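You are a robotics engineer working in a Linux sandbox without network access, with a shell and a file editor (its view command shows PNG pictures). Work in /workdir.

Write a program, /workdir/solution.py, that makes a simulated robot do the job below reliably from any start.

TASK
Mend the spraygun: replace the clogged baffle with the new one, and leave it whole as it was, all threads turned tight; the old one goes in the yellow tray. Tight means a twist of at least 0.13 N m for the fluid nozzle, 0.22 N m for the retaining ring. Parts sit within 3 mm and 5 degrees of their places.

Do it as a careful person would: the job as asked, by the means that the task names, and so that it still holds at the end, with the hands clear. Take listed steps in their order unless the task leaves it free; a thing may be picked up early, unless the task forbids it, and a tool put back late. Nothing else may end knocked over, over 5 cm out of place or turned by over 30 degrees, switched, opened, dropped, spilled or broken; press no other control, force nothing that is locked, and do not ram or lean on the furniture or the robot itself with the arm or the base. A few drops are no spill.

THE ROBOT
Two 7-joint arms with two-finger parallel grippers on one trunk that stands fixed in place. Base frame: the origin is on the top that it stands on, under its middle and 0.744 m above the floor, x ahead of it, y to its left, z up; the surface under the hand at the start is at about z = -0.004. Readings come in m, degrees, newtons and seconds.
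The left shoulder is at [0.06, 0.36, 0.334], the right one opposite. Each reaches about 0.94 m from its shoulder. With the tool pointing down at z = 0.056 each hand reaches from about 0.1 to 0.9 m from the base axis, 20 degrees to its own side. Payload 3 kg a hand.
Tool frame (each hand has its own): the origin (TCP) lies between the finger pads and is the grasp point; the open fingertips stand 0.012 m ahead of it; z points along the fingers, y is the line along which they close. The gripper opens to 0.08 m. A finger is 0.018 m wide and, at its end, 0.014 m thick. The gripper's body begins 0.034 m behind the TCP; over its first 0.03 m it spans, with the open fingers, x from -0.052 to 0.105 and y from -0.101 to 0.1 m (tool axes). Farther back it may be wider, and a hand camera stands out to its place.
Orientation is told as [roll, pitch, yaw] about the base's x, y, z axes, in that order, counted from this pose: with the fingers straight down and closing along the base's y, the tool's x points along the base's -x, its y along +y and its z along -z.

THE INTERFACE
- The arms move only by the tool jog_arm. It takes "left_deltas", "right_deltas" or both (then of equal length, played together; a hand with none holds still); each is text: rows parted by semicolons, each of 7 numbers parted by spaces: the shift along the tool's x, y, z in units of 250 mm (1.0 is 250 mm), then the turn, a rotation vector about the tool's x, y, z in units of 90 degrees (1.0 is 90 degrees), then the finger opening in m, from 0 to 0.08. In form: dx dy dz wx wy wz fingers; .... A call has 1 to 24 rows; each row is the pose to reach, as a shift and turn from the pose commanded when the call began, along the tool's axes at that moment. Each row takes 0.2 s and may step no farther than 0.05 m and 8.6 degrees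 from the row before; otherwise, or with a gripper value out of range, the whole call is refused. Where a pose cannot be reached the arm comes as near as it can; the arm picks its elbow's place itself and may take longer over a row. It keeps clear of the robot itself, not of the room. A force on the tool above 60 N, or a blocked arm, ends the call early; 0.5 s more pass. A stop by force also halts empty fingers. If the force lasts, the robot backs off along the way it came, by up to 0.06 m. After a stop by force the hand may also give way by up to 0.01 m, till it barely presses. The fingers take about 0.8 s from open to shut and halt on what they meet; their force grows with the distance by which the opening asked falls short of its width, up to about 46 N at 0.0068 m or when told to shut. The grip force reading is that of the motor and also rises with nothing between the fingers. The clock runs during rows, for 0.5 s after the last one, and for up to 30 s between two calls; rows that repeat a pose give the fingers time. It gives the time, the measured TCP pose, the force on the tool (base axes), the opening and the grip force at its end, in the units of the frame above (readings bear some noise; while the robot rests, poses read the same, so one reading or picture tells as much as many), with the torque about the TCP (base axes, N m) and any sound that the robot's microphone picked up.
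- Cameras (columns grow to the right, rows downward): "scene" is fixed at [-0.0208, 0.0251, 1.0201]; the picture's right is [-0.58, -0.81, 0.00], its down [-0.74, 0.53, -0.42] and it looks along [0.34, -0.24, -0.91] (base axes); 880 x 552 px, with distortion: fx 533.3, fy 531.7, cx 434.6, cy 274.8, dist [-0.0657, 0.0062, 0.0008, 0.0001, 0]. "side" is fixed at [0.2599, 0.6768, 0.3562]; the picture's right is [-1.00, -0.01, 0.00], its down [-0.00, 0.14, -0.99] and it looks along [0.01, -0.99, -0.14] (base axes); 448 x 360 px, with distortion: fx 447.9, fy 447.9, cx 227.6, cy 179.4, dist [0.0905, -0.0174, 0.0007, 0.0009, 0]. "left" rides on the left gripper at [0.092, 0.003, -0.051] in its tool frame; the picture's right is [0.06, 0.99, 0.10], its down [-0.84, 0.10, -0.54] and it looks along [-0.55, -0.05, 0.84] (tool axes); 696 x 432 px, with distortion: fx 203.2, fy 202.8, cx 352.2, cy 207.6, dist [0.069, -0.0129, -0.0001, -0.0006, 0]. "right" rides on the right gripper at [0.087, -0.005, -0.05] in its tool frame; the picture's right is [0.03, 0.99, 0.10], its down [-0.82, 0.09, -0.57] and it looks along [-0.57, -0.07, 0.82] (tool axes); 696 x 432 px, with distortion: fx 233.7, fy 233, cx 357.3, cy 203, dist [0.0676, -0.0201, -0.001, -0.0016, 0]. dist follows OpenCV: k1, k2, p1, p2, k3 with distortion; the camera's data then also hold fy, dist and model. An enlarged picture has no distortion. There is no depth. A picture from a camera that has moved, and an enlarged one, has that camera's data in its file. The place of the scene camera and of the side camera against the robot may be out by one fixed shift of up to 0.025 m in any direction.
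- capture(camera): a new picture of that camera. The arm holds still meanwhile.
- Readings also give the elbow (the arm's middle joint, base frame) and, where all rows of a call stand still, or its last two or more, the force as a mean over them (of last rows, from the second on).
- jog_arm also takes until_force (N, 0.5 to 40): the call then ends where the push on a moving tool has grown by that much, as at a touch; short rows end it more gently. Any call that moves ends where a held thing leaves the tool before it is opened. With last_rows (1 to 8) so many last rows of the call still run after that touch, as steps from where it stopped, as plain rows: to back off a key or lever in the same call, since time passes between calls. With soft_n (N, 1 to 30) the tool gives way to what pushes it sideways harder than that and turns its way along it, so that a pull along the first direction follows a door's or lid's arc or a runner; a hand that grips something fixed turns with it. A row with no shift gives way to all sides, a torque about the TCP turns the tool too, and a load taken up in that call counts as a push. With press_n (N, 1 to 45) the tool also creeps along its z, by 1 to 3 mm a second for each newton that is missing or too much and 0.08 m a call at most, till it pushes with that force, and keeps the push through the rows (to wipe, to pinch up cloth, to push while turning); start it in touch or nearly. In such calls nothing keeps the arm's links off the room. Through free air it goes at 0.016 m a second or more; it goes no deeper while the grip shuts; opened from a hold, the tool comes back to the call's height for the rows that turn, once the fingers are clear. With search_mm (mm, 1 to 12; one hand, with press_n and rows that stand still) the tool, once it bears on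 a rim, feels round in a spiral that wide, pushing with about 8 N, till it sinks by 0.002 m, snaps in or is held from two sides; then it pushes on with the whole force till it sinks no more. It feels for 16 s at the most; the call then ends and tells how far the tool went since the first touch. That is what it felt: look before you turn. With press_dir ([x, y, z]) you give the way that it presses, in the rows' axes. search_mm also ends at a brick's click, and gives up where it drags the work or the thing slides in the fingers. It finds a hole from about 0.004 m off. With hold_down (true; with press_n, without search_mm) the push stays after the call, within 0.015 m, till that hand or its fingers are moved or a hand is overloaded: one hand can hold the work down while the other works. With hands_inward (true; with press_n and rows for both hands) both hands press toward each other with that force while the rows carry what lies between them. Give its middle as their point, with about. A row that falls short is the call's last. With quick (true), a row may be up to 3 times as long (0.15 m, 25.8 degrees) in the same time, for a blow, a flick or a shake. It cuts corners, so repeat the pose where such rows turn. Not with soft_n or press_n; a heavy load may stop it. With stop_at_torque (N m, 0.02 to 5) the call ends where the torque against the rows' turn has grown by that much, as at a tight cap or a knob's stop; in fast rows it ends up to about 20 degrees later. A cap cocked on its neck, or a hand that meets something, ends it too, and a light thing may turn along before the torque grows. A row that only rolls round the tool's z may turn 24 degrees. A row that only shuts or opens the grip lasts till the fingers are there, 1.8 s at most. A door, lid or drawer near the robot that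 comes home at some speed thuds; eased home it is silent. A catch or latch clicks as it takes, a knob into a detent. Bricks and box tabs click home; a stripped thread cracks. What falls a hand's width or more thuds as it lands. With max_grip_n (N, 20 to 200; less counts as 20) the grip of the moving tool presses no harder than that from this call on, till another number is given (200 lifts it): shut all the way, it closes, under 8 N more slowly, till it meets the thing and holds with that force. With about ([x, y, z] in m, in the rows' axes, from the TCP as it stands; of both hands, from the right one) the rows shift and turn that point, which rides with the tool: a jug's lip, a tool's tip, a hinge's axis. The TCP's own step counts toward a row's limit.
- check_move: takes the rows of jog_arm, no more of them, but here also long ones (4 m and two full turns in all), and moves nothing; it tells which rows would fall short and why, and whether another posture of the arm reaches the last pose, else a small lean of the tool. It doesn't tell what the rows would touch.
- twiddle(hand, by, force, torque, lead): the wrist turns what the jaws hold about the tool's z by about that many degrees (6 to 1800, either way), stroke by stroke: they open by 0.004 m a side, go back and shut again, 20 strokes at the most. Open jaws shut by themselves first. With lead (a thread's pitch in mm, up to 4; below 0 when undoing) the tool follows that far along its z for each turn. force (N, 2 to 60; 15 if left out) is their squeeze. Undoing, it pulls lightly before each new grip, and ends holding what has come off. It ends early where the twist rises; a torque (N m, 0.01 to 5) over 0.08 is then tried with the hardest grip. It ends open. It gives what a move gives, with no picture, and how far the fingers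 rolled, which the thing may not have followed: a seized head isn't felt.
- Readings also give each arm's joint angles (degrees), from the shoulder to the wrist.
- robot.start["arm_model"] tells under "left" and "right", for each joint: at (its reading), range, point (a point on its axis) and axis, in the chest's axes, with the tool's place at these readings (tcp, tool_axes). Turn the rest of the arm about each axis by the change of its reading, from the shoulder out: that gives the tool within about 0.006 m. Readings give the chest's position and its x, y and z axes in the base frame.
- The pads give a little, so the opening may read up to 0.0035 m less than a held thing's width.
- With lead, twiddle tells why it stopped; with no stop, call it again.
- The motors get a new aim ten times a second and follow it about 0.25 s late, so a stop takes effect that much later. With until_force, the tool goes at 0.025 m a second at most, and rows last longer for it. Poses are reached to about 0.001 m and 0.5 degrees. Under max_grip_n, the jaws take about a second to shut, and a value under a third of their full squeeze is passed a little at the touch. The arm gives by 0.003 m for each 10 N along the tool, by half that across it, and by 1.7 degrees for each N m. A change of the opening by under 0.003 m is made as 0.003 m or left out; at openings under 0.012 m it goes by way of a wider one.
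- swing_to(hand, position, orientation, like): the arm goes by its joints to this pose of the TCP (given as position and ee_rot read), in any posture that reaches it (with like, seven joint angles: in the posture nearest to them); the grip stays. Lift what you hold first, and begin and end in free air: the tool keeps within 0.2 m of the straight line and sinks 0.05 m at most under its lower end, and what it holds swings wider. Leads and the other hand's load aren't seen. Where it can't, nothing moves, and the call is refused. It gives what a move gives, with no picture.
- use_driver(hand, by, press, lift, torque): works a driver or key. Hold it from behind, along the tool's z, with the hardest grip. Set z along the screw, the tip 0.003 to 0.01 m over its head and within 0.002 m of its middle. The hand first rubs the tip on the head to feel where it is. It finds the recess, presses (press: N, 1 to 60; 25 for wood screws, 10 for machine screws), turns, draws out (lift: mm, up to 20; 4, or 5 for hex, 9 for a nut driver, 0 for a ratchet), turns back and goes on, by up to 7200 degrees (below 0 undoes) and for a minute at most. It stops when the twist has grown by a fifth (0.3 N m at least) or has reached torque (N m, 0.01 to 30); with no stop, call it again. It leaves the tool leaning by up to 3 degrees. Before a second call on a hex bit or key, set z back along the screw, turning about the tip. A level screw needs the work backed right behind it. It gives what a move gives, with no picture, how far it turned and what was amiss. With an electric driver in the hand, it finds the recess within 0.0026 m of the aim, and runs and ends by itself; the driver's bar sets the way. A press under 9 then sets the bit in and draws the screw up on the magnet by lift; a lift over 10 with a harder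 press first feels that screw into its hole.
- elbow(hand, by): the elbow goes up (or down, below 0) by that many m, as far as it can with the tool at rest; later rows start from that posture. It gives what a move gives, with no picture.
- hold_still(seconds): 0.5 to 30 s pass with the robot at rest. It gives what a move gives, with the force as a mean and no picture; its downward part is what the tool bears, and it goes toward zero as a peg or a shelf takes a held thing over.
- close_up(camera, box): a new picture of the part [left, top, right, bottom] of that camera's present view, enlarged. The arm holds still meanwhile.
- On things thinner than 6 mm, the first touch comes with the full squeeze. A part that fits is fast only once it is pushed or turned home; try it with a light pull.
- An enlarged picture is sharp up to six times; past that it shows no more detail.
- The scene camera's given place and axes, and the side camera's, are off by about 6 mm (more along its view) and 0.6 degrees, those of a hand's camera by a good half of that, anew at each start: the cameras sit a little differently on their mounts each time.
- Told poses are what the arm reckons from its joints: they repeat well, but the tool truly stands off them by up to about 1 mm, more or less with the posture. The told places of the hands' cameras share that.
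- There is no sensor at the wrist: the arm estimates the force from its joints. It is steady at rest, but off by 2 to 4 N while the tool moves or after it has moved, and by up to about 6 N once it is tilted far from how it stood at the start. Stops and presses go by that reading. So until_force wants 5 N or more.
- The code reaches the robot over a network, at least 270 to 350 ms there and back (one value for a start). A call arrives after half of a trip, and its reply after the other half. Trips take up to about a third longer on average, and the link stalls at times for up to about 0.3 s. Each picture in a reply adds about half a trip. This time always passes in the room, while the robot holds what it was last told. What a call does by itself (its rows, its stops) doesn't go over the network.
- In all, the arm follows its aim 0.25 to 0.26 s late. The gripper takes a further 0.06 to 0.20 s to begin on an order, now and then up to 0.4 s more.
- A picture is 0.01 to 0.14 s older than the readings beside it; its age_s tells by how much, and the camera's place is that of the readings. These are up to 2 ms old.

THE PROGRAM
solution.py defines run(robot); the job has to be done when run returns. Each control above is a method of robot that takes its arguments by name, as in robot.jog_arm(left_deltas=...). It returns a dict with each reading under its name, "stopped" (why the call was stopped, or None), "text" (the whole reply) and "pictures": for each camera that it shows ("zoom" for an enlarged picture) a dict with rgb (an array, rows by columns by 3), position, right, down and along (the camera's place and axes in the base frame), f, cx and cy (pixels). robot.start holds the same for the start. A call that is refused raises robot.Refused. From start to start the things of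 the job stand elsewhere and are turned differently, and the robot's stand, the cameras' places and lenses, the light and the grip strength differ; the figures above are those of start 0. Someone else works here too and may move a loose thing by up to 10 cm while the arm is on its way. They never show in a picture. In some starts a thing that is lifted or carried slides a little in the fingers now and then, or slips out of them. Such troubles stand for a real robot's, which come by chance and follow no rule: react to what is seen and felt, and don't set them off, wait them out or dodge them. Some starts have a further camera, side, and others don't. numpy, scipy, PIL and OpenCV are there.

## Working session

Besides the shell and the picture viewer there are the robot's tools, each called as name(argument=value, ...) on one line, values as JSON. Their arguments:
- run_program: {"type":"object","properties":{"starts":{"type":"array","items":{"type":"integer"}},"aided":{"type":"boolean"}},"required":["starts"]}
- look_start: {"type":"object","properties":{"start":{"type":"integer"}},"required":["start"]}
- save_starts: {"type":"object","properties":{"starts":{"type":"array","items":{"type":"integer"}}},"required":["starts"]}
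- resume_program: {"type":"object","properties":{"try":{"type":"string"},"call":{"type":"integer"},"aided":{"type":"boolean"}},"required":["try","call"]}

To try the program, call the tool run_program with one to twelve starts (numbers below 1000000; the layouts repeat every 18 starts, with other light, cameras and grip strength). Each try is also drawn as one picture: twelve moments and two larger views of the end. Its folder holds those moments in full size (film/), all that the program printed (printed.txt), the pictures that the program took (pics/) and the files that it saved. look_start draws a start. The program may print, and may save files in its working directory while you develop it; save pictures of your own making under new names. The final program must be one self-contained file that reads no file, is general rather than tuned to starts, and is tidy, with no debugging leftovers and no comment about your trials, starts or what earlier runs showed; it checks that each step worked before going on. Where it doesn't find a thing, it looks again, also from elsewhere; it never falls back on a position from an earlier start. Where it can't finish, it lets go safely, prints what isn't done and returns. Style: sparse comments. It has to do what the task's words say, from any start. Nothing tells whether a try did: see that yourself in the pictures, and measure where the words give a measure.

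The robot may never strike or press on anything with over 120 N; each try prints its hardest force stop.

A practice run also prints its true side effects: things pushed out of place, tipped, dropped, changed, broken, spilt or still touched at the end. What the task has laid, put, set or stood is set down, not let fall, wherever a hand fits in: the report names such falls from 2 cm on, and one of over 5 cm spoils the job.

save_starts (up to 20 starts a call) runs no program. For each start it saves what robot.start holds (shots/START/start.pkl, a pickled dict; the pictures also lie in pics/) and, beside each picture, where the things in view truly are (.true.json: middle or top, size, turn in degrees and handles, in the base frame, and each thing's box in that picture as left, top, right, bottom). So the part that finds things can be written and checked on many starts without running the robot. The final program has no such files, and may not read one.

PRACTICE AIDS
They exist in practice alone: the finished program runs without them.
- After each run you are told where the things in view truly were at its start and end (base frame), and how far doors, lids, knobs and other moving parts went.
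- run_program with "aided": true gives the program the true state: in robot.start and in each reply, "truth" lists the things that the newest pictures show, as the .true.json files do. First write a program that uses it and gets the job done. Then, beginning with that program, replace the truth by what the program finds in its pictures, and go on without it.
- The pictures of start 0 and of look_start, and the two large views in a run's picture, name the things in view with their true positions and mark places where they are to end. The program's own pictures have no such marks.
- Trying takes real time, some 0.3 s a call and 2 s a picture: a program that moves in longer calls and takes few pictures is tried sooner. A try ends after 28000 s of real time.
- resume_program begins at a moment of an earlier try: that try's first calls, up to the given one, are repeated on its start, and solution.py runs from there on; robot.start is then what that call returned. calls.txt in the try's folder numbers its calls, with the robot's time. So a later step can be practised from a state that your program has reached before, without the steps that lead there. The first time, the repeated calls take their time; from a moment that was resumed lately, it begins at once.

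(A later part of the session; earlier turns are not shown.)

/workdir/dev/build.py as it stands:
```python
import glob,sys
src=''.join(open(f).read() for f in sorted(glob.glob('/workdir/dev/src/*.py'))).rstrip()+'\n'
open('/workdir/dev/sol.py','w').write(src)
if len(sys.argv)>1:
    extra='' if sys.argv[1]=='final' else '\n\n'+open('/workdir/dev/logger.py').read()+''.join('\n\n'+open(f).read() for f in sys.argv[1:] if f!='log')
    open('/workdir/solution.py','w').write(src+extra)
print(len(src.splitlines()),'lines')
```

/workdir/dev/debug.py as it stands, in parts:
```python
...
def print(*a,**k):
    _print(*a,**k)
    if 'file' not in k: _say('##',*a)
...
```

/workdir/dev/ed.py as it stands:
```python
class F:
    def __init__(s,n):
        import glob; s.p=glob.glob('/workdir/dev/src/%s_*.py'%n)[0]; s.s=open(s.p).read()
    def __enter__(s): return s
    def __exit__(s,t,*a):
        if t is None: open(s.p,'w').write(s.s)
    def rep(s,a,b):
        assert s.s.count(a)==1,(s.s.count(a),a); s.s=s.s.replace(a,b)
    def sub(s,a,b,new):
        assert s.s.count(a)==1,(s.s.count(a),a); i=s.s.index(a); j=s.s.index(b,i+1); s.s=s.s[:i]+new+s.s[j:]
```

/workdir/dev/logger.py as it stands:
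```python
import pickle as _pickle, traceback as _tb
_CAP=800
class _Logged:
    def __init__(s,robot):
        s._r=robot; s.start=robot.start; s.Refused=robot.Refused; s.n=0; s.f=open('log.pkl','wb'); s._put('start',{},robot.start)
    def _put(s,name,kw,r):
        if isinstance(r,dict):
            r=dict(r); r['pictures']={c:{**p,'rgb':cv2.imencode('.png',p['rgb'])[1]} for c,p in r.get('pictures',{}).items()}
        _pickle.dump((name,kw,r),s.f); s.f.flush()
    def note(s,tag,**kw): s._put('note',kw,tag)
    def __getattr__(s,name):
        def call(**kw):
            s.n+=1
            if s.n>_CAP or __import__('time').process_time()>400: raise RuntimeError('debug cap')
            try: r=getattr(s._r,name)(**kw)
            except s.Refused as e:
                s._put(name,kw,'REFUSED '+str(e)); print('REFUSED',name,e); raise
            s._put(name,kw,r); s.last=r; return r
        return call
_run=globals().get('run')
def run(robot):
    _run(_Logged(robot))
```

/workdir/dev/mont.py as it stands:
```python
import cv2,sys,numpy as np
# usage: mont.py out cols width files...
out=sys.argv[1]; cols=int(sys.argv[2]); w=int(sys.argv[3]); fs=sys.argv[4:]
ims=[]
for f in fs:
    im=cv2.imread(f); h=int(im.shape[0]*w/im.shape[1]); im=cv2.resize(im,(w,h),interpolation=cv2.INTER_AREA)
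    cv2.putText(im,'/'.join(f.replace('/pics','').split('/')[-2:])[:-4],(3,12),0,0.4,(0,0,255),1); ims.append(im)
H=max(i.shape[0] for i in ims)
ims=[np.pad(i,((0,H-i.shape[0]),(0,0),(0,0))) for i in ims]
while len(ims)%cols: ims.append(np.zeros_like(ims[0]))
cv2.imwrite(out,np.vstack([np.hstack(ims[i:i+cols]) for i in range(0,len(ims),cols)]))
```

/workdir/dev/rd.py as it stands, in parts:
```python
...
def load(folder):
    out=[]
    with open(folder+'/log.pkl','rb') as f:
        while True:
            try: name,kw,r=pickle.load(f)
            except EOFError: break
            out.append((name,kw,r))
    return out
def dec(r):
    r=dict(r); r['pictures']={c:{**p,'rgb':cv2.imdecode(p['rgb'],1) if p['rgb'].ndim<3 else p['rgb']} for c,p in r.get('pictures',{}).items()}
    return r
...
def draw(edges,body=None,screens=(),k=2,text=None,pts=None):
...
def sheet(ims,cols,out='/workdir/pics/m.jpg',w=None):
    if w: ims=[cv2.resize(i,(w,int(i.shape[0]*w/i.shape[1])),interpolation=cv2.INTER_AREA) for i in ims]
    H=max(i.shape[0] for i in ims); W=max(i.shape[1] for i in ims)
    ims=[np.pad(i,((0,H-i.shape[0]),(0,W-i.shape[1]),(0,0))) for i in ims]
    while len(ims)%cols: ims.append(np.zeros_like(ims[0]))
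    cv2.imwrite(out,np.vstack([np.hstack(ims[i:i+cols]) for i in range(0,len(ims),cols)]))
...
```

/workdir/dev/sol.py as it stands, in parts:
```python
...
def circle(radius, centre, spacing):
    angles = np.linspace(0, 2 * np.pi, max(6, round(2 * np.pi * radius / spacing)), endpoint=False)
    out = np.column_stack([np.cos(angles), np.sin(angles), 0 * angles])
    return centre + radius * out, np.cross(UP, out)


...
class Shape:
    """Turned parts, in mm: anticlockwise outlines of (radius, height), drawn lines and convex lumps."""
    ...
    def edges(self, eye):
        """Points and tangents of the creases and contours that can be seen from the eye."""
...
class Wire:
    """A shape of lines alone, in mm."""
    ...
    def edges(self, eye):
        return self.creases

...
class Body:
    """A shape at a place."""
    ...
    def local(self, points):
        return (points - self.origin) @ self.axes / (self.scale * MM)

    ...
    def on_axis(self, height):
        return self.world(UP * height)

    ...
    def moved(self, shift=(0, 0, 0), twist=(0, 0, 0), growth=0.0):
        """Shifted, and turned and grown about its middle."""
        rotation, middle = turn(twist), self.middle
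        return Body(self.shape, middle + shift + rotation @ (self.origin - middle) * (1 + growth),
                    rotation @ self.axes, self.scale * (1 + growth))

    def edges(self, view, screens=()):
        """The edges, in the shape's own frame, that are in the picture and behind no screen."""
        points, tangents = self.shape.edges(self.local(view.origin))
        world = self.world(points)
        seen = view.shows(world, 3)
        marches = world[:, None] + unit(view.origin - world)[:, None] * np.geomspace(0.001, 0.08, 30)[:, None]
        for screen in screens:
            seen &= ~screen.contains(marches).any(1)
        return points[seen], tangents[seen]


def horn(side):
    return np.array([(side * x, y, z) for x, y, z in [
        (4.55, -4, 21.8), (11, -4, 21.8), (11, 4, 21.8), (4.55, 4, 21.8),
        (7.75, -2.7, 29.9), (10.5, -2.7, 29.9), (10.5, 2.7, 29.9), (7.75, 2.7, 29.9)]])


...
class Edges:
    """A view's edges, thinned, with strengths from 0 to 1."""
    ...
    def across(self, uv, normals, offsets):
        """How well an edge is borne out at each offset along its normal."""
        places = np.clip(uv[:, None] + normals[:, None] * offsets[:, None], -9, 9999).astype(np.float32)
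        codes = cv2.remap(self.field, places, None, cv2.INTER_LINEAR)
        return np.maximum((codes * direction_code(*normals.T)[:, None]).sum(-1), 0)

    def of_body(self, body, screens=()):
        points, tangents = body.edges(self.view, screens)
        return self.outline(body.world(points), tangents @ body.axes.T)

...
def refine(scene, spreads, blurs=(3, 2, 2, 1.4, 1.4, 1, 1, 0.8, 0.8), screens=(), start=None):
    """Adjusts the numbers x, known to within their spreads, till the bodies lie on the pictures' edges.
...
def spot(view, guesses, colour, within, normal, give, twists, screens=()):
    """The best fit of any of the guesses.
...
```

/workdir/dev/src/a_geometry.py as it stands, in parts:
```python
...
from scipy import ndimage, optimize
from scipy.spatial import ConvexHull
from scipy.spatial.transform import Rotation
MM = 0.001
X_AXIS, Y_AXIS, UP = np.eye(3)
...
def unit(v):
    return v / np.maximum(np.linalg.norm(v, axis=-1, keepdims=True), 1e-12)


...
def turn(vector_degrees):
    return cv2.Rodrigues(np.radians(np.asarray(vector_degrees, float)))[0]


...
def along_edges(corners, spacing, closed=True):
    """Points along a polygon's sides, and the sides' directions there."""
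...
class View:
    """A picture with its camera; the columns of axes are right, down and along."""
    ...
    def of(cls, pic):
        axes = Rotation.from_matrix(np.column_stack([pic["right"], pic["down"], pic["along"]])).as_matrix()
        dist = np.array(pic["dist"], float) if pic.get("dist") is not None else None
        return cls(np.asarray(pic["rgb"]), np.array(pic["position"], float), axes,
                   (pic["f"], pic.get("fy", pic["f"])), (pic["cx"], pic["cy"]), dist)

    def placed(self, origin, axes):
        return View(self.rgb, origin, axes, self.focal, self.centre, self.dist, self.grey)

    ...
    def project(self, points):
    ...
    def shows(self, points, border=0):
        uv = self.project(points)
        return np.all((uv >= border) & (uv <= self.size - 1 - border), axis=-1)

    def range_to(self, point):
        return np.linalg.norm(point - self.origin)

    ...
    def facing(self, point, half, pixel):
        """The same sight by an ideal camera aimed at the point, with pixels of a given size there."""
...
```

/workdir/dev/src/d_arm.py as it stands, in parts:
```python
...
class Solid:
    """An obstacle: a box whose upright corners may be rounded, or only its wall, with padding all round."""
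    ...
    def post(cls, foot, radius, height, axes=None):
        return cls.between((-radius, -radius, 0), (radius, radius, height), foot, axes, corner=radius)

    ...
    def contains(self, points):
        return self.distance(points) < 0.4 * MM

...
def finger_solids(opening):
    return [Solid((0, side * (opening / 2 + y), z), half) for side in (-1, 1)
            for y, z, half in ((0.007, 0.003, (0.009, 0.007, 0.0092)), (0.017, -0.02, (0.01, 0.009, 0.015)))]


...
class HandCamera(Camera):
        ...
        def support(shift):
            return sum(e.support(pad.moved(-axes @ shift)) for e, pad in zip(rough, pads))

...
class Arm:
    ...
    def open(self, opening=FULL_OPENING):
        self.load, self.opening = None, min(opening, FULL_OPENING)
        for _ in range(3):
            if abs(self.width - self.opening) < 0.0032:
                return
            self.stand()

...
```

```bash
cd /workdir && d=$(ls -d runs/* | tail -1); grep -v "sight_head\|find_tray\|TOUCH" $d/debug.txt | cut -c1-150 | sed 's/ s 1.0[0-9]* rng/ rng/' | head -n -75 | tail -n +4 | grep -v "sight_on_gun\|look_in_hand"; python3 dev/checks.py $d "list(range(112,126))" 2>/dev/null
```

```text
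[57] align_scene head sup 0.59 o [264.1  25.1 138. ] d [ 6.3  9.4 -0. ] lean 0.0 yaw 86.7 rng 0.95 n 1 t 0.2
[61] sight_loose block sup 0.32 o [ 278.7 -259.4   13.3] d [-1.3  2.6 -0. ] lean 0.8 yaw 4.4 rng 0.89 n 12 t 0.2
[62] sight_loose block sup 0.64 o [374.9 177.7  13.3] d [ 6.9  7.7 -0. ] lean 1.6 yaw 87.8 rng 1.12 n 12 t 0.2
[62] take_stock table -0.9 gun -92.0 [15.6  2.2  0.   0.   0.   0. ] easel [(array([588.1, -38.8,  87.3]), -107)] t 22.6
[62] ## done: find the gun
[66] sight_loose baffle sup 0.70 o [  75.5 -153.7   -0.9] d [-0.5  0.3  0. ] lean 0.7 yaw -5.3 rng 1.08 n 27 t 0.3
[71] sight_loose baffle sup 0.68 o [  77.2 -153.8   -0.8] d [ 1.7 -0.1  0.1] lean 0.4 yaw -4.9 rng 0.14 n 27 t 0.4
[71] ## done: find the new baffle
[71] travel FAILED left [ 269.2   58.7  264.9 -105.   -20. ] model
[79] reach_for retaining ring left [ 257.4   15.9  153.3 -105.     0. ] [ 36.1 -19.   24.9 153.5  11.2  44.6 -53.5]
[84] twiddle left {'by': -1800, 'force': 60, 'lead': -1.25} (691.0, '') [257.9  16.  156.7] w 58.8
[85] twiddle left {'by': -1800, 'force': 60, 'lead': -1.25} (360.0, 'it has come off its thread and is still held') [257.9  16.4 163.1] w 38.7
[89] carry OnTable 0 [405.8 291.4  23.  -60.   -0.1]
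[96] lower OnTable True off [ 0.1 -0.1  0.7] [406.1 291.5  22.3 -60.   -0.1]
[99] sight_loose ring sup 0.59 o [406.  290.8  -0.1] d [ 0.3 -0.8  0.8] lean 0.0 yaw -2.1 rng 0.14 n 26 t 0.5
[99] ## done: take the retaining ring off
[106] reach_for air cap left [ 257.3   15.6  167.2 -105.    10. ] [ 57.7 -13.4   5.1 148.2  -7.2  52.7 -37.6]
[111] shut left w 24.3 31.0 [257.3  15.9 166.8]
[115] ## the air cap slipped out of the fingers; trying again
[120] sight_loose cap sup 0.00 o [359.9  48.   13.3] d [-5.3 -1.  14.2] lean 95.0 yaw -3.2 rng 0.20 n 96 t 1.3
[129] sight_loose cap sup 0.33 o [337.9 223.9  13.2] d [-14.1  -6.1  14.1] lean 94.9 yaw -150.8 rng 1.12 n 96 t 1.1
[130] sight_loose cap sup 0.59 o [340.2 237.1  13. ] d [-7.8 11.1 14. ] lean 94.2 yaw 36.4 rng 0.56 n 96 t 1.3
[135] sight_loose cap sup 0.62 o [340.2 238.3  13.9] d [-8.7 13.6 14.8] lean 95.6 yaw 36.2 rng 0.14 n 96 t 1.3
[135] ## done: take the air cap off
[142] reach_for fluid nozzle right [257.8  15.3 163.7 105.    0. ] [ 50.9 -12.4  11.5 149.    3.8  43.4 -45.6]
[147] twiddle right {'by': -1800, 'force': 60, 'lead': -1.0} (860.0, '') [258.1  15.8 165.6] w 26.1
[148] twiddle right {'by': -1800, 'force': 60, 'lead': -1.0} (360.0, 'it has come off its thread and is still held') [257.6  15.6 172.3] w 16.2
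[153] carry InRest 0 [375.5 175.2  31.3 105.   -0.4]
[154] sight_loose block sup 0.42 o [372.8 175.6  13.2] d [-2.  -2.1 -0.1] lean 1.7 yaw 85.1 rng 0.15 n 12 t 0.2
[159] lower InRest True off [ 0.5  0.8 -0.8] [372.1 174.9  30.3 105.    1.1]
[162] sight_loose nozzle sup 0.57 o [371.9 175.9   4.4] d [ 13.7  -0.6 -18.3] lean 0.5 yaw -0.1 rng 0.15 n 25 t 0.3
[162] ## done: take the fluid nozzle out
[173] reach_for clogged baffle left [ 258.3   16.8  153.4 -120.   -26. ] [ 64.6 -18.7 -10.7 160.3  39.   33.4 -98.1] t 4.0
[178] shut left w 24.0 22.9 [257.9  17.2 153. ]
[182] carry InTray 74 [ 253.9 -329.3   18.3 -135.   -29.1]
[188] lower InTray True off [ 1.   0.2 -0.1] [ 257.3 -323.8   20.6 -135.   -37. ]
[193] sight_loose baffle sup 0.68 o [ 255.2 -326.8    3.1] d [-1.7  1.   0. ] lean 0.2 yaw -2.6 rng 0.19 n 27 t 0.3
[193] ## done: put the clogged baffle in the tray
[193] travel FAILED left [ 100.3 -160.    70.2 -195.   -20. ] model
112 jog_arm left [0.2563, 0.0135, 0.232] [-0.2, 10.1, -105.1] [57.0, -13.3, 5.9, 148.1, -6.6, 52.9, -38.1] 
114 l (256 13 232|-105 10) (256 13 232|-105 10) (365 49 231|-165 10) (364 49 83|-165 10) (373 52 34|-165 10) (373 52 18|-165 10) every row is in reach
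115 jog_arm left [0.3652, 0.0489, 0.2219] [0.0, 10.0, -164.9] [54.6, -11.0, -7.4, 150.4, -17.2, 37.2, -104.2] stopped in row 10 (left hand): the held thing left the tool; the commanded pose is now the measured one
116 jog_arm left [0.365, 0.0489, 0.2217] [0.0, 10.0, -165.1] [54.6, -11.0, -7.4, 150.4, -17.3, 37.1, -104.3] 
117 jog_arm left [0.3645, 0.049, 0.2818] [0.0, 10.0, -165.1] [55.0, -17.8, -6.8, 146.9, -15.1, 47.3, -106.6] 
118 l (364 49 281|-165 10) (364 49 281|-165 10) (364 49 281|-105 0) (364 49 144|-105 0) every row is in reach
119 jog_arm left [0.3661, 0.0497, 0.1443] [0.1, 0.1, -104.9] [48.0, 1.5, -2.6, 149.7, -0.1, 28.8, -59.5] 
121 l (366 49 144|-104 0) (365 49 440|-104 0) (380 60 440|-87 0) (380 60 440|-87 0) every row is in reach
122 jog_arm left [0.3798, 0.0599, 0.4403] [-0.2, -0.1, -88.0] [45.6, -22.0, -2.1, 125.6, -0.6, 76.4, -44.2] 
123 swing_to left [0.4002, 0.4004, 0.4503] [-0.1, 12.0, -100.0] [-6.0, -41.6, 4.3, 140.1, -9.1, 78.9, -101.2] 
124 jog_arm left [0.4003, 0.4005, 0.4501] [-0.1, 12.1, -100.0] [-6.0, -41.5, 4.3, 140.1, -9.2, 78.9, -101.1] 
125 swing_to right [0.3996, -0.3999, 0.4498] [0.1, 11.8, 100.1] [-6.3, -41.7, 4.5, 140.2, -8.7, 78.9, -101.5] 
```

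View /workdir/runs/025_start39/film.png

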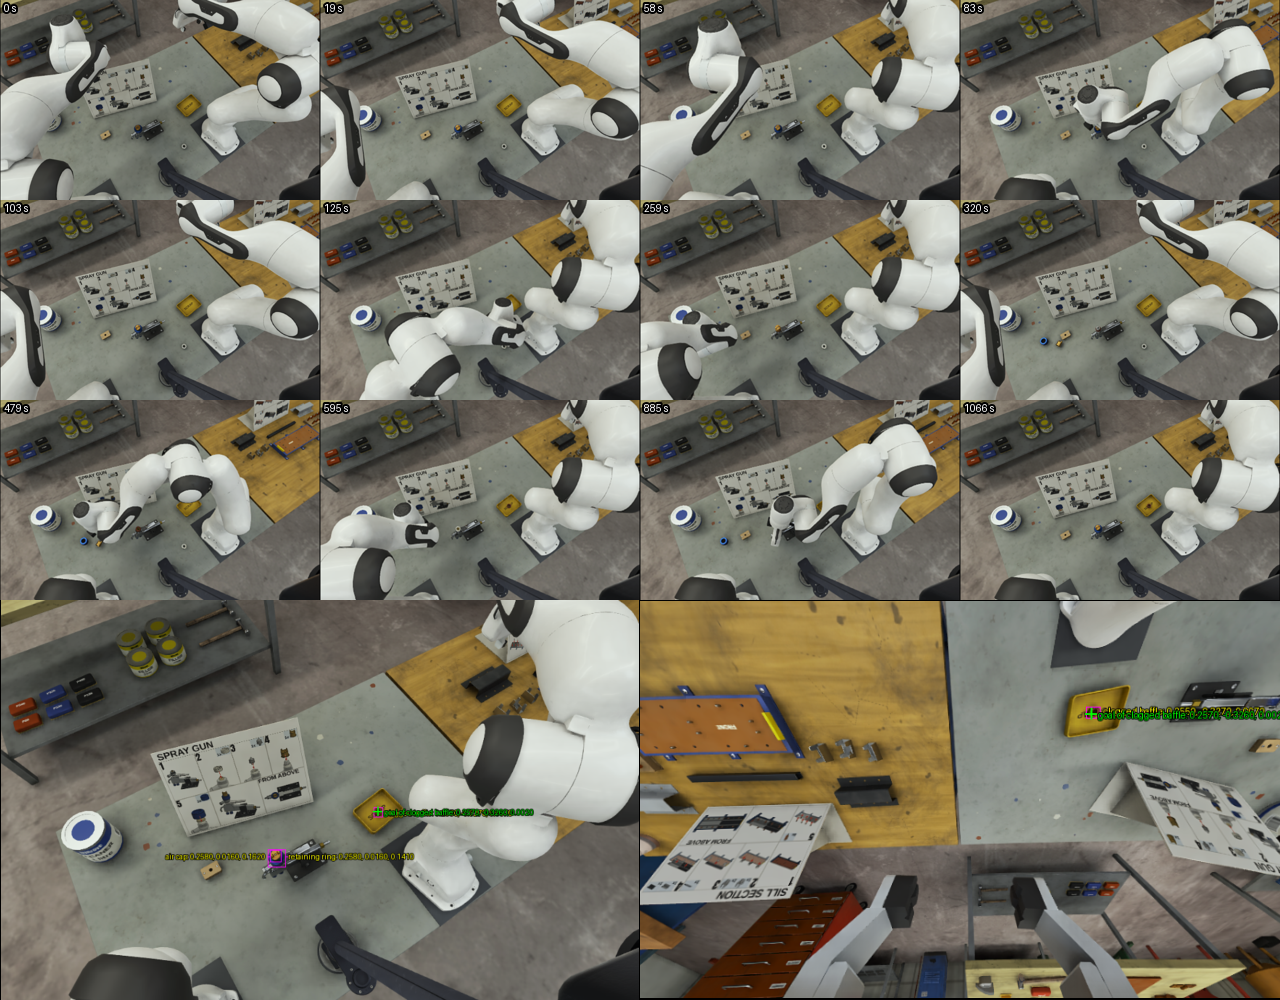

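```bash
cd /workdir; for r in 015 016 017; do ls runs/${r}_start0; cut -c1-260 runs/${r}_start0/printed.txt | head -30; done; python3 dev/mont.py pics/m.jpg 7 250 $(ls runs/025_start39/fit/*.jpg | sort -V | grep "baffle_hand\|nozzle\|02[6-9]._cap\|0129\|block")
```

```text
calls.txt
film
film.png
pics
printed.txt
solution.py
free 63.8 0.02
free 62.1 -0.06
free 59.5 -0.03
free 57.7 0.1
56.3 0.37 0.0164 45.6 38.0 []
54.4 0.23 0.0161 45.9 37.0 []
52.2 0.4 0.0161 45.9 36.0 []
50.0 0.2 0.0161 45.7 36.0 []
48.0 0.09 0.0161 46.1 36.0 []
46.2 0.39 0.0161 45.7 35.0 []
44.5 0.13 0.0161 45.3 35.0 []
44.3 0.12 0.0161 45.9 35.0 []
44.1 0.03 0.0161 45.6 35.0 []
44.0 -0.1 0.0161 46.3 35.0 []
43.8 -0.16 0.0161 45.9 36.0 []
43.7 -0.17 0.0161 45.4 36.0 []
43.6 -0.06 0.0161 45.9 36.0 []
43.5 -0.29 0.0161 45.5 36.0 []
43.2 0.18 0.0161 45.8 36.0 []
43.1 0.08 0.0161 46.2 36.0 []
43.1 0.04 0.0161 46.1 36.0 []
42.9 0.06 0.0161 46.1 36.0 []
42.6 0.0 0.0161 45.9 36.0 []
42.4 0.09 0.0161 46.0 36.0 []
42.2 0.0 0.0161 46.1 36.0 []
42.1 -0.07 0.0161 46.3 36.0 []
42.0 -0.12 0.0161 46.0 36.0 []
41.4 -0.15 0.0161 46.4 36.0 []
41.4 -0.16 0.0161 45.8 36.0 []
41.4 -0.25 0.0161 45.9 36.0 []
calls.txt
film
film.png
pics
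printed.txt
solution.py
back -114.0 -0.07
free -108.3 -0.05 (38.0, -87.0)
free -110.3 0.11 (38.0, -87.0)
free -112.2 0.0 (38.0, -87.0)
free -114.1 -0.03 (38.0, -87.0)
-114.4 -0.1 0.0164 (38.0, -87.0) []
-115.9 0.3 0.0164 (38.0, -87.0) []
-117.8 0.26 0.0164 (38.0, -87.0) []
-119.9 0.29 0.0161 (37.0, -87.0) []
-121.7 0.17 0.0161 (37.0, -87.0) []
-123.8 0.22 0.0161 (36.0, -87.0) []
-125.6 0.18 0.0164 (35.0, -87.0) []
-127.5 0.43 0.0164 (35.0, -87.0) []
-129.7 0.25 0.0161 (34.0, -87.0) []
-131.6 0.26 0.0161 (33.0, -87.0) []
-134.0 0.32 0.0161 (33.0, -87.0) []
-136.1 0.34 0.0161 (33.0, -87.0) []
-137.7 -0.11 0.0161 (32.0, -87.0) []
-139.9 0.2 0.0161 (32.0, -87.0) []
-142.0 0.25 0.0161 (32.0, -87.0) []
-143.7 0.17 0.0164 (32.0, -87.0) []
-145.9 0.14 0.0164 (31.0, -87.0) []
-147.7 0.24 0.0164 (31.0, -87.0) []
-149.7 0.4 0.0161 (30.0, -87.0) []
-151.5 0.19 0.0161 (30.0, -87.0) []
-153.6 0.26 0.0164 (29.0, -87.0) []
-155.8 0.43 0.0164 (29.0, -87.0) []
-157.8 0.4 0.0161 (28.0, -87.0) []
-159.8 0.26 0.0161 (28.0, -87.0) []
-161.6 0.21 0.0161 (27.0, -87.0) []
calls.txt
film
film.png
pics
printed.txt
solution.py
back -26.8 0.14
free -21.0 -0.09 (-101.0, -88.0)
free -23.4 -0.05 (-101.0, -88.0)
free -25.1 0.02 (-101.0, -88.0)
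free -27.1 -0.05 (-101.0, -88.0)
-27.1 -0.07 0.0387 (-101.0, -88.0) []
-28.2 0.63 0.0387 (-102.0, -88.0) []
-30.1 0.72 0.0387 (-102.0, -88.0) []
-32.1 0.74 0.0387 (-102.0, -88.0) []
-34.2 0.6 0.0384 (-102.0, -88.0) []
-36.4 0.49 0.0381 (-102.0, -88.0) []
-38.5 0.47 0.0381 (-102.0, -88.0) []
-40.1 0.58 0.0378 (-102.0, -88.0) []
-41.5 0.78 0.0378 (-102.0, -88.0) []
-43.2 1.18 0.0381 (-102.0, -88.0) []
-45.3 0.99 0.0381 (-102.0, -88.0) []
-47.4 0.97 0.0384 (-102.0, -88.0) []
-49.3 1.09 0.0384 (-102.0, -88.0) []
-51.5 0.88 0.0387 (-102.0, -88.0) []
-53.7 0.93 0.0387 (-102.0, -88.0) []
-55.9 0.83 0.0387 (-102.0, -88.0) []
-57.8 0.83 0.0387 (-102.0, -88.0) []
-59.8 0.75 0.0387 (-102.0, -88.0) []
-61.9 0.69 0.0387 (-102.0, -88.0) []
-64.3 0.38 0.0384 (-102.0, -88.0) []
-66.3 0.51 0.0384 (-102.0, -88.0) []
-68.5 0.48 0.0381 (-102.0, -88.0) []
-70.1 0.62 0.0381 (-102.0, -88.0) []
-71.6 0.96 0.0381 (-102.0, -88.0) []
-73.7 0.97 0.0381 (-102.0, -88.0) []
```

View /workdir/pics/m.jpg

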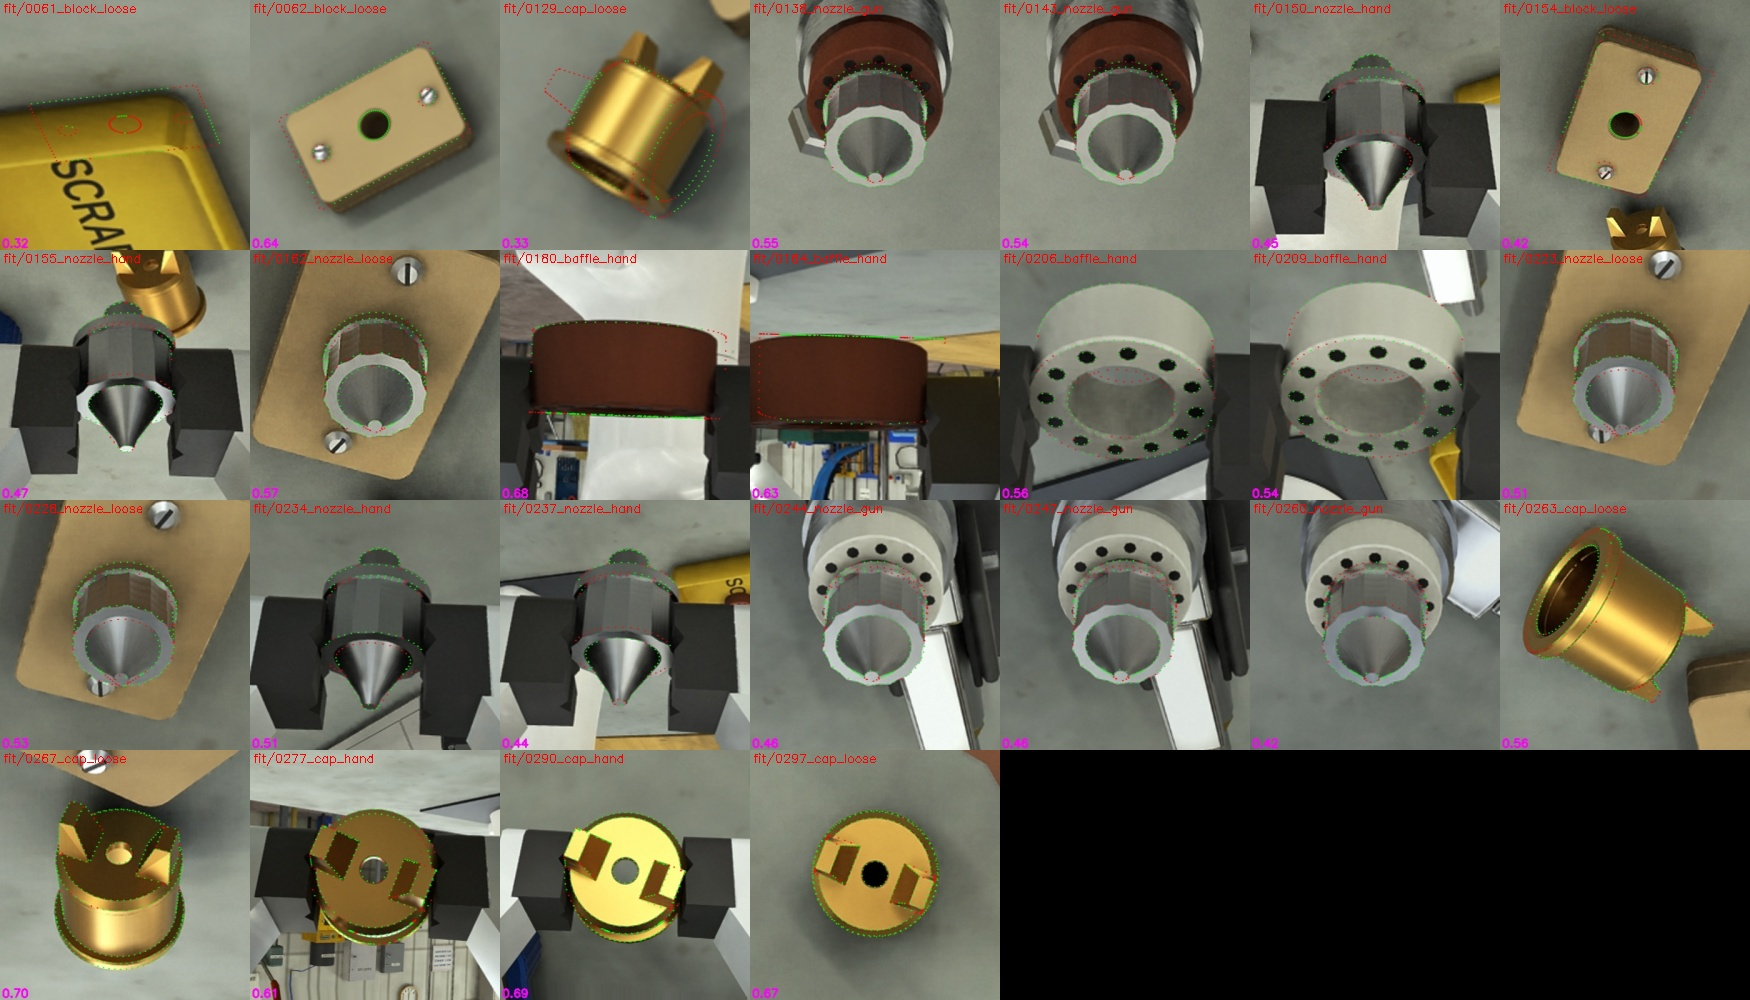

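```bash
cd /workdir && cat > dev/tw.py <<'E'
import sys; sys.path.insert(0,'dev')
from rd import *
for f in sys.argv[1:]:
    n=-1; prev=None
    for name,kw,r in load(f):
        if name=='note': continue
        n+=1
        if not isinstance(r,dict): continue
        if name=='twiddle':
            nm='fluid nozzle' if abs(kw['lead'])<1.1 else 'retaining ring'
            g=lambda r:[(t['middle'][2],t.get('turn',t.get('turn_deg',t))) for t in r.get('truth',[]) if t['name']==nm]
            print(n,nm[:6],kw['by'],r.get('fingers rolled'),(r['stopped'] or '')[-20:],g(prev),g(r),r[kw['hand']+'_ee_rot'][2],prev[kw['hand']+'_ee_rot'][2],r['time_s'],[l for l in r['text'].split('\n') if 'sound' in l or 'heard' in l])
        if 'time_s' in r and 'left_ee_rot' in r: prev=r
E
python3 dev/tw.py runs/025_start39 | cut -c1-400
```

```text
Traceback (most recent call last):
  File "/workdir/dev/tw.py", line 12, in <module>
    print(n,nm[:6],kw['by'],r.get('fingers rolled'),(r['stopped'] or '')[-20:],g(prev),g(r),r[kw['hand']+'_ee_rot'][2],prev[kw['hand']+'_ee_rot'][2],r['time_s'],[l for l in r['text'].split('\n') if 'sound' in l or 'heard' in l])
                                                                               ~^^^^^^
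  File "/workdir/dev/tw.py", line 11, in <lambda>
    g=lambda r:[(t['middle'][2],t.get('turn',t.get('turn_deg',t))) for t in r.get('truth',[]) if t['name']==nm]
                 ~^^^^^^^^^^
KeyError: 'middle'
```

```bash
cd /workdir && sed -i "s/(t\['middle'\]\[2\],t.get('turn',t.get('turn_deg',t)))/{k:v for k,v in t.items() if k not in('name','box','size')}/" dev/tw.py && python3 dev/tw.py runs/025_start39 | cut -c1-520
```

```text
84 retain -1800 -691.0  [{'centre': [0.258, 0.016, 0.141], 'yaw': -92.0, 'tilt': 0, 'foot_top_z': [0.129, 0.153]}] [{'centre': [0.258, 0.016, 0.143], 'yaw': -121.0, 'tilt': 0, 'foot_top_z': [0.132, 0.155]}] 45.4 -105.1 212.4 []
85 retain -1800 -360.0 ad and is still held [{'centre': [0.258, 0.016, 0.143], 'yaw': -121.0, 'tilt': 0, 'foot_top_z': [0.132, 0.155]}] [{'centre': [0.258, 0.017, 0.15], 'yaw': -122.0, 'tilt': 1, 'foot_top_z': [0.138, 0.162]}] 45.3 45.4 245.6 []
147 fluid  -1800 -860.0  [{'centre': [0.258, 0.016, 0.152], 'yaw': -92.0, 'tilt': 0, 'foot_top_z': [0.138, 0.167]}] [{'centre': [0.258, 0.016, 0.155], 'yaw': 47.0, 'tilt': 0, 'foot_top_z': [0.14, 0.17]}] -115.4 105.0 422.0 []
148 fluid  -1800 -360.0 ad and is still held [{'centre': [0.258, 0.016, 0.155], 'yaw': 47.0, 'tilt': 0, 'foot_top_z': [0.14, 0.17]}] [{'centre': [0.257, 0.016, 0.162], 'yaw': 47.0, 'tilt': 2, 'foot_top_z': [0.146, 0.177]}] -115.1 -115.4 453.4 []
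254 fluid  900 900.0  [{'centre': [0.258, 0.016, 0.155], 'yaw': -124.0, 'tilt': 0, 'foot_top_z': [0.14, 0.17]}] [{'centre': [0.258, 0.016, 0.153], 'yaw': 56.0, 'tilt': 0, 'foot_top_z': [0.138, 0.168]}] -105.5 -105.1 704.9 []
255 fluid  900 169.0 the torque asked for [{'centre': [0.258, 0.016, 0.153], 'yaw': 56.0, 'tilt': 0, 'foot_top_z': [0.138, 0.168]}] [{'centre': [0.258, 0.016, 0.153], 'yaw': -110.0, 'tilt': 0, 'foot_top_z': [0.138, 0.167]}] -39.5 -105.5 739.2 []
256 fluid  90 90.0  [{'centre': [0.258, 0.016, 0.153], 'yaw': -110.0, 'tilt': 0, 'foot_top_z': [0.138, 0.167]}] [{'centre': [0.258, 0.016, 0.152], 'yaw': -117.0, 'tilt': 0, 'foot_top_z': [0.138, 0.167]}] -132.5 -39.5 755.8 []
257 fluid  900 2.0 the torque asked for [{'centre': [0.258, 0.016, 0.152], 'yaw': -117.0, 'tilt': 0, 'foot_top_z': [0.138, 0.167]}] [{'centre': [0.258, 0.016, 0.152], 'yaw': -117.0, 'tilt': 0, 'foot_top_z': [0.138, 0.167]}] -142.6 -132.5 768.2 []
365 retain 900 900.0  [{'centre': [0.258, 0.016, 0.145], 'yaw': 133.0, 'tilt': 0, 'foot_top_z': [0.133, 0.157]}] [{'centre': [0.258, 0.016, 0.141], 'yaw': -46.0, 'tilt': 0, 'foot_top_z': [0.129, 0.153]}] 104.4 105.0 1019.2 []
366 retain 900 109.0 the torque asked for [{'centre': [0.258, 0.016, 0.141], 'yaw': -46.0, 'tilt': 0, 'foot_top_z': [0.129, 0.153]}] [{'centre': [0.258, 0.016, 0.141], 'yaw': -162.0, 'tilt': 0, 'foot_top_z': [0.129, 0.153]}] 29.8 104.4 1037.1 []
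367 retain 90 1.0 the torque asked for [{'centre': [0.258, 0.016, 0.141], 'yaw': -162.0, 'tilt': 0, 'foot_top_z': [0.129, 0.153]}] [{'centre': [0.258, 0.016, 0.141], 'yaw': -163.0, 'tilt': 0, 'foot_top_z': [0.129, 0.153]}] 16.0 29.8 1052.1 []
```

```bash
cd /workdir/dev && python3 - <<'E'
from ed import F
with F('b') as f:
    f.sub('    def edges(self, view, screens=()):','def horn(side)','''    def edges(self, view, screens=()):
        """The edges, in the shape's own frame, that are in the picture and behind no screen; none of them twice."""
        points, tangents = self.shape.edges(self.local(view.origin))
        world = self.world(points)
        seen = view.shows(world, 3)
        marches = world[:, None] + unit(view.origin - world)[:, None] * np.geomspace(0.001, 0.08, 30)[:, None]
        for screen in screens:
            seen &= ~screen.contains(marches).any(1)
        near = 0.55 * MM * view.focal[0] / view.range_to(self.middle)
        for first, second in sorted(KDTree(view.project(world)).query_pairs(near)):
            seen[second] &= not seen[first]
        return points[seen], tangents[seen]


''')
with F('a') as f: f.rep('import ConvexHull','import ConvexHull, KDTree')
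open('rd.py','a').write('''
def spots(folder,names=None,limit=3000):
    """every spot() call of a debug run, with its view"""
    import sol
    out=[]; n=-1; rd={}; f=open(folder+'/log.pkl','rb')
    while n<limit:
        try: name,kw,r=pickle.load(f)
        except EOFError: break
        if name!='note':
            n+=1
            if isinstance(r,dict): rd.update(r)
            if name=='close_up': last,cam=r,kw['camera']
        elif r=='spot' and (names is None or kw['name'] in names):
            v=sol.View.of(dec(last)['pictures']['zoom']).placed(*kw['cam'][:2]); v.grey=kw['cam'][2]
            out.append(dict(kw,n=n,view=v,camera=cam,width=rd.get(cam+'_grip_width'),rd={k:v for k,v in rd.items() if k!='pictures'},folder=folder))
    return out
''')
E
cd .. && python3 dev/build.py && cat > dev/shapefit.py <<'E'
import sys; sys.path.insert(0,'dev')
from rd import *; from sol import *
np.set_printoptions(precision=2,suppress=True,linewidth=200)
def nozzle(p):
    return Shape([[(0,p[0]),(p[1],p[0]),(p[2],p[3]),(p[2],8.7),(p[4],8.7),(p[4],p[5]),(p[6],p[5]),(p[6],p[7]),(p[8],p[9]),(p[10],p[11]),(0,p[11])]])
def block(p):
    c=3
    sides=[along_edges([(-s*(p[0]/2-c),s*p[1]/2,0),(s*(p[0]/2-c),s*p[1]/2,0)],2,False) for s in(1,-1)]+[along_edges([(s*p[0]/2,c-p[1]/2,0),(s*p[0]/2,p[1]/2-c,0)],2,False) for s in(1,-1)]
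    return Wire(sides+[circle(p[2],0*UP,.7)]+[circle(p[3],s*p[4]*X_AXIS+UP*p[5],1.5) for s in(1,-1)])
what=sys.argv[1]; make=eval(what)
p=np.array({'nozzle':[0,2.4,3.6,1.2,9.27,10.8,8.5,21,6.2,21,1.1,29.3],'block':[53,34,4.8,2.8,19,.3]}[what],float)
S=[s for f in sys.argv[2:] for s in spots(f,[what],500) if s['support']>.4 and np.linalg.norm(s['cam'][0]-s['body'][0])<.3]
for s in S:
    b=Body(make(p),*s['body']); s['b']=b; s['near']=s['view'].facing(b.middle,1.25*b.reach,max(b.reach/120,.15*MM)); s['e']=Edges(s['near'])
    s['scr']=finger_solids(s['width']) if 'hand' in s['who'] else [Solid.post(b.on_axis(-2),.02,.0104,b.axes)] if what=='nozzle' else []
def score(p):
    sh=make(p); t=0; o=np.linspace(-2,2,9)
    for s in S:
        uv,n=s['e'].of_body(Body(sh,s['b'].origin,s['b'].axes,s['b'].scale),s['scr']); t+=(s['e'].across(uv,n,o)@np.exp(-o**2/2)).mean()
    return t/len(S)
for it in range(4):
    sh=make(p)
    for s in S:
        b=Body(sh,s['b'].origin,s['b'].axes if 'hand' in s['who'] else turn(UP*s['b'].yaw),s['b'].scale)
        if 'gun' in s['who']: b.origin[:2]=s['guess'][0][:2]; sp=[.0002,.0002,.003,0,0,0]
        elif 'hand' in s['who']: sp=[.003,.001,.003,1,4,0]
        else: sp=[.003,.003,.0004,0,0,5]
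        x=refine(lambda x:[(s['e'],s['near'],b.moved(x[:3],x[3:]))],sp,screens=s['scr']); s['b']=b.moved(x[:3],x[3:])
    best=score(p)
    for i in range(len(p)):
        for d in(.3,-.3,.1,-.1):
            q=p.copy(); q[i]+=d; v=score(q)
            if v>best: best,p=v,q
    print(p,best)
sheet([draw(s['e'],s['b'],s['scr'],text='%.2f'%s['e'].support(s['b'],s['scr'])) for s in S][-10:],5,w=350)
E
python3 dev/shapefit.py block runs/023_start39 runs/025_start39; python3 dev/shapefit.py nozzle runs/023_start39 runs/025_start39
```

```text
1936 lines
[52.6 33.6  4.7  3.2 18.9  0.7] 1.420700380247876
[52.2 33.2  4.7  3.1 18.9  0.8] 1.776309744162878
[51.8 33.1  4.7  2.8 19.   1. ] 2.0384366198355375
[51.5 33.2  4.7  2.9 19.1  1.1] 2.0884535889112747
[ 0.1   2.5   3.6   1.2   9.27 11.    8.4  21.    6.3  21.    0.8  28.9 ] 1.479040390118603
[ 0.2   2.6   3.6   1.2   9.27 11.    8.4  21.    6.3  21.    0.8  28.9 ] 1.5287950966909332
[ 0.2   2.6   3.6   1.2   9.27 11.    8.4  21.    6.3  21.    0.8  28.9 ] 1.5361090057087876
[ 0.2   2.6   3.6   1.2   9.27 11.    8.4  21.    6.3  21.    0.8  28.9 ] 1.5394602509947923
```

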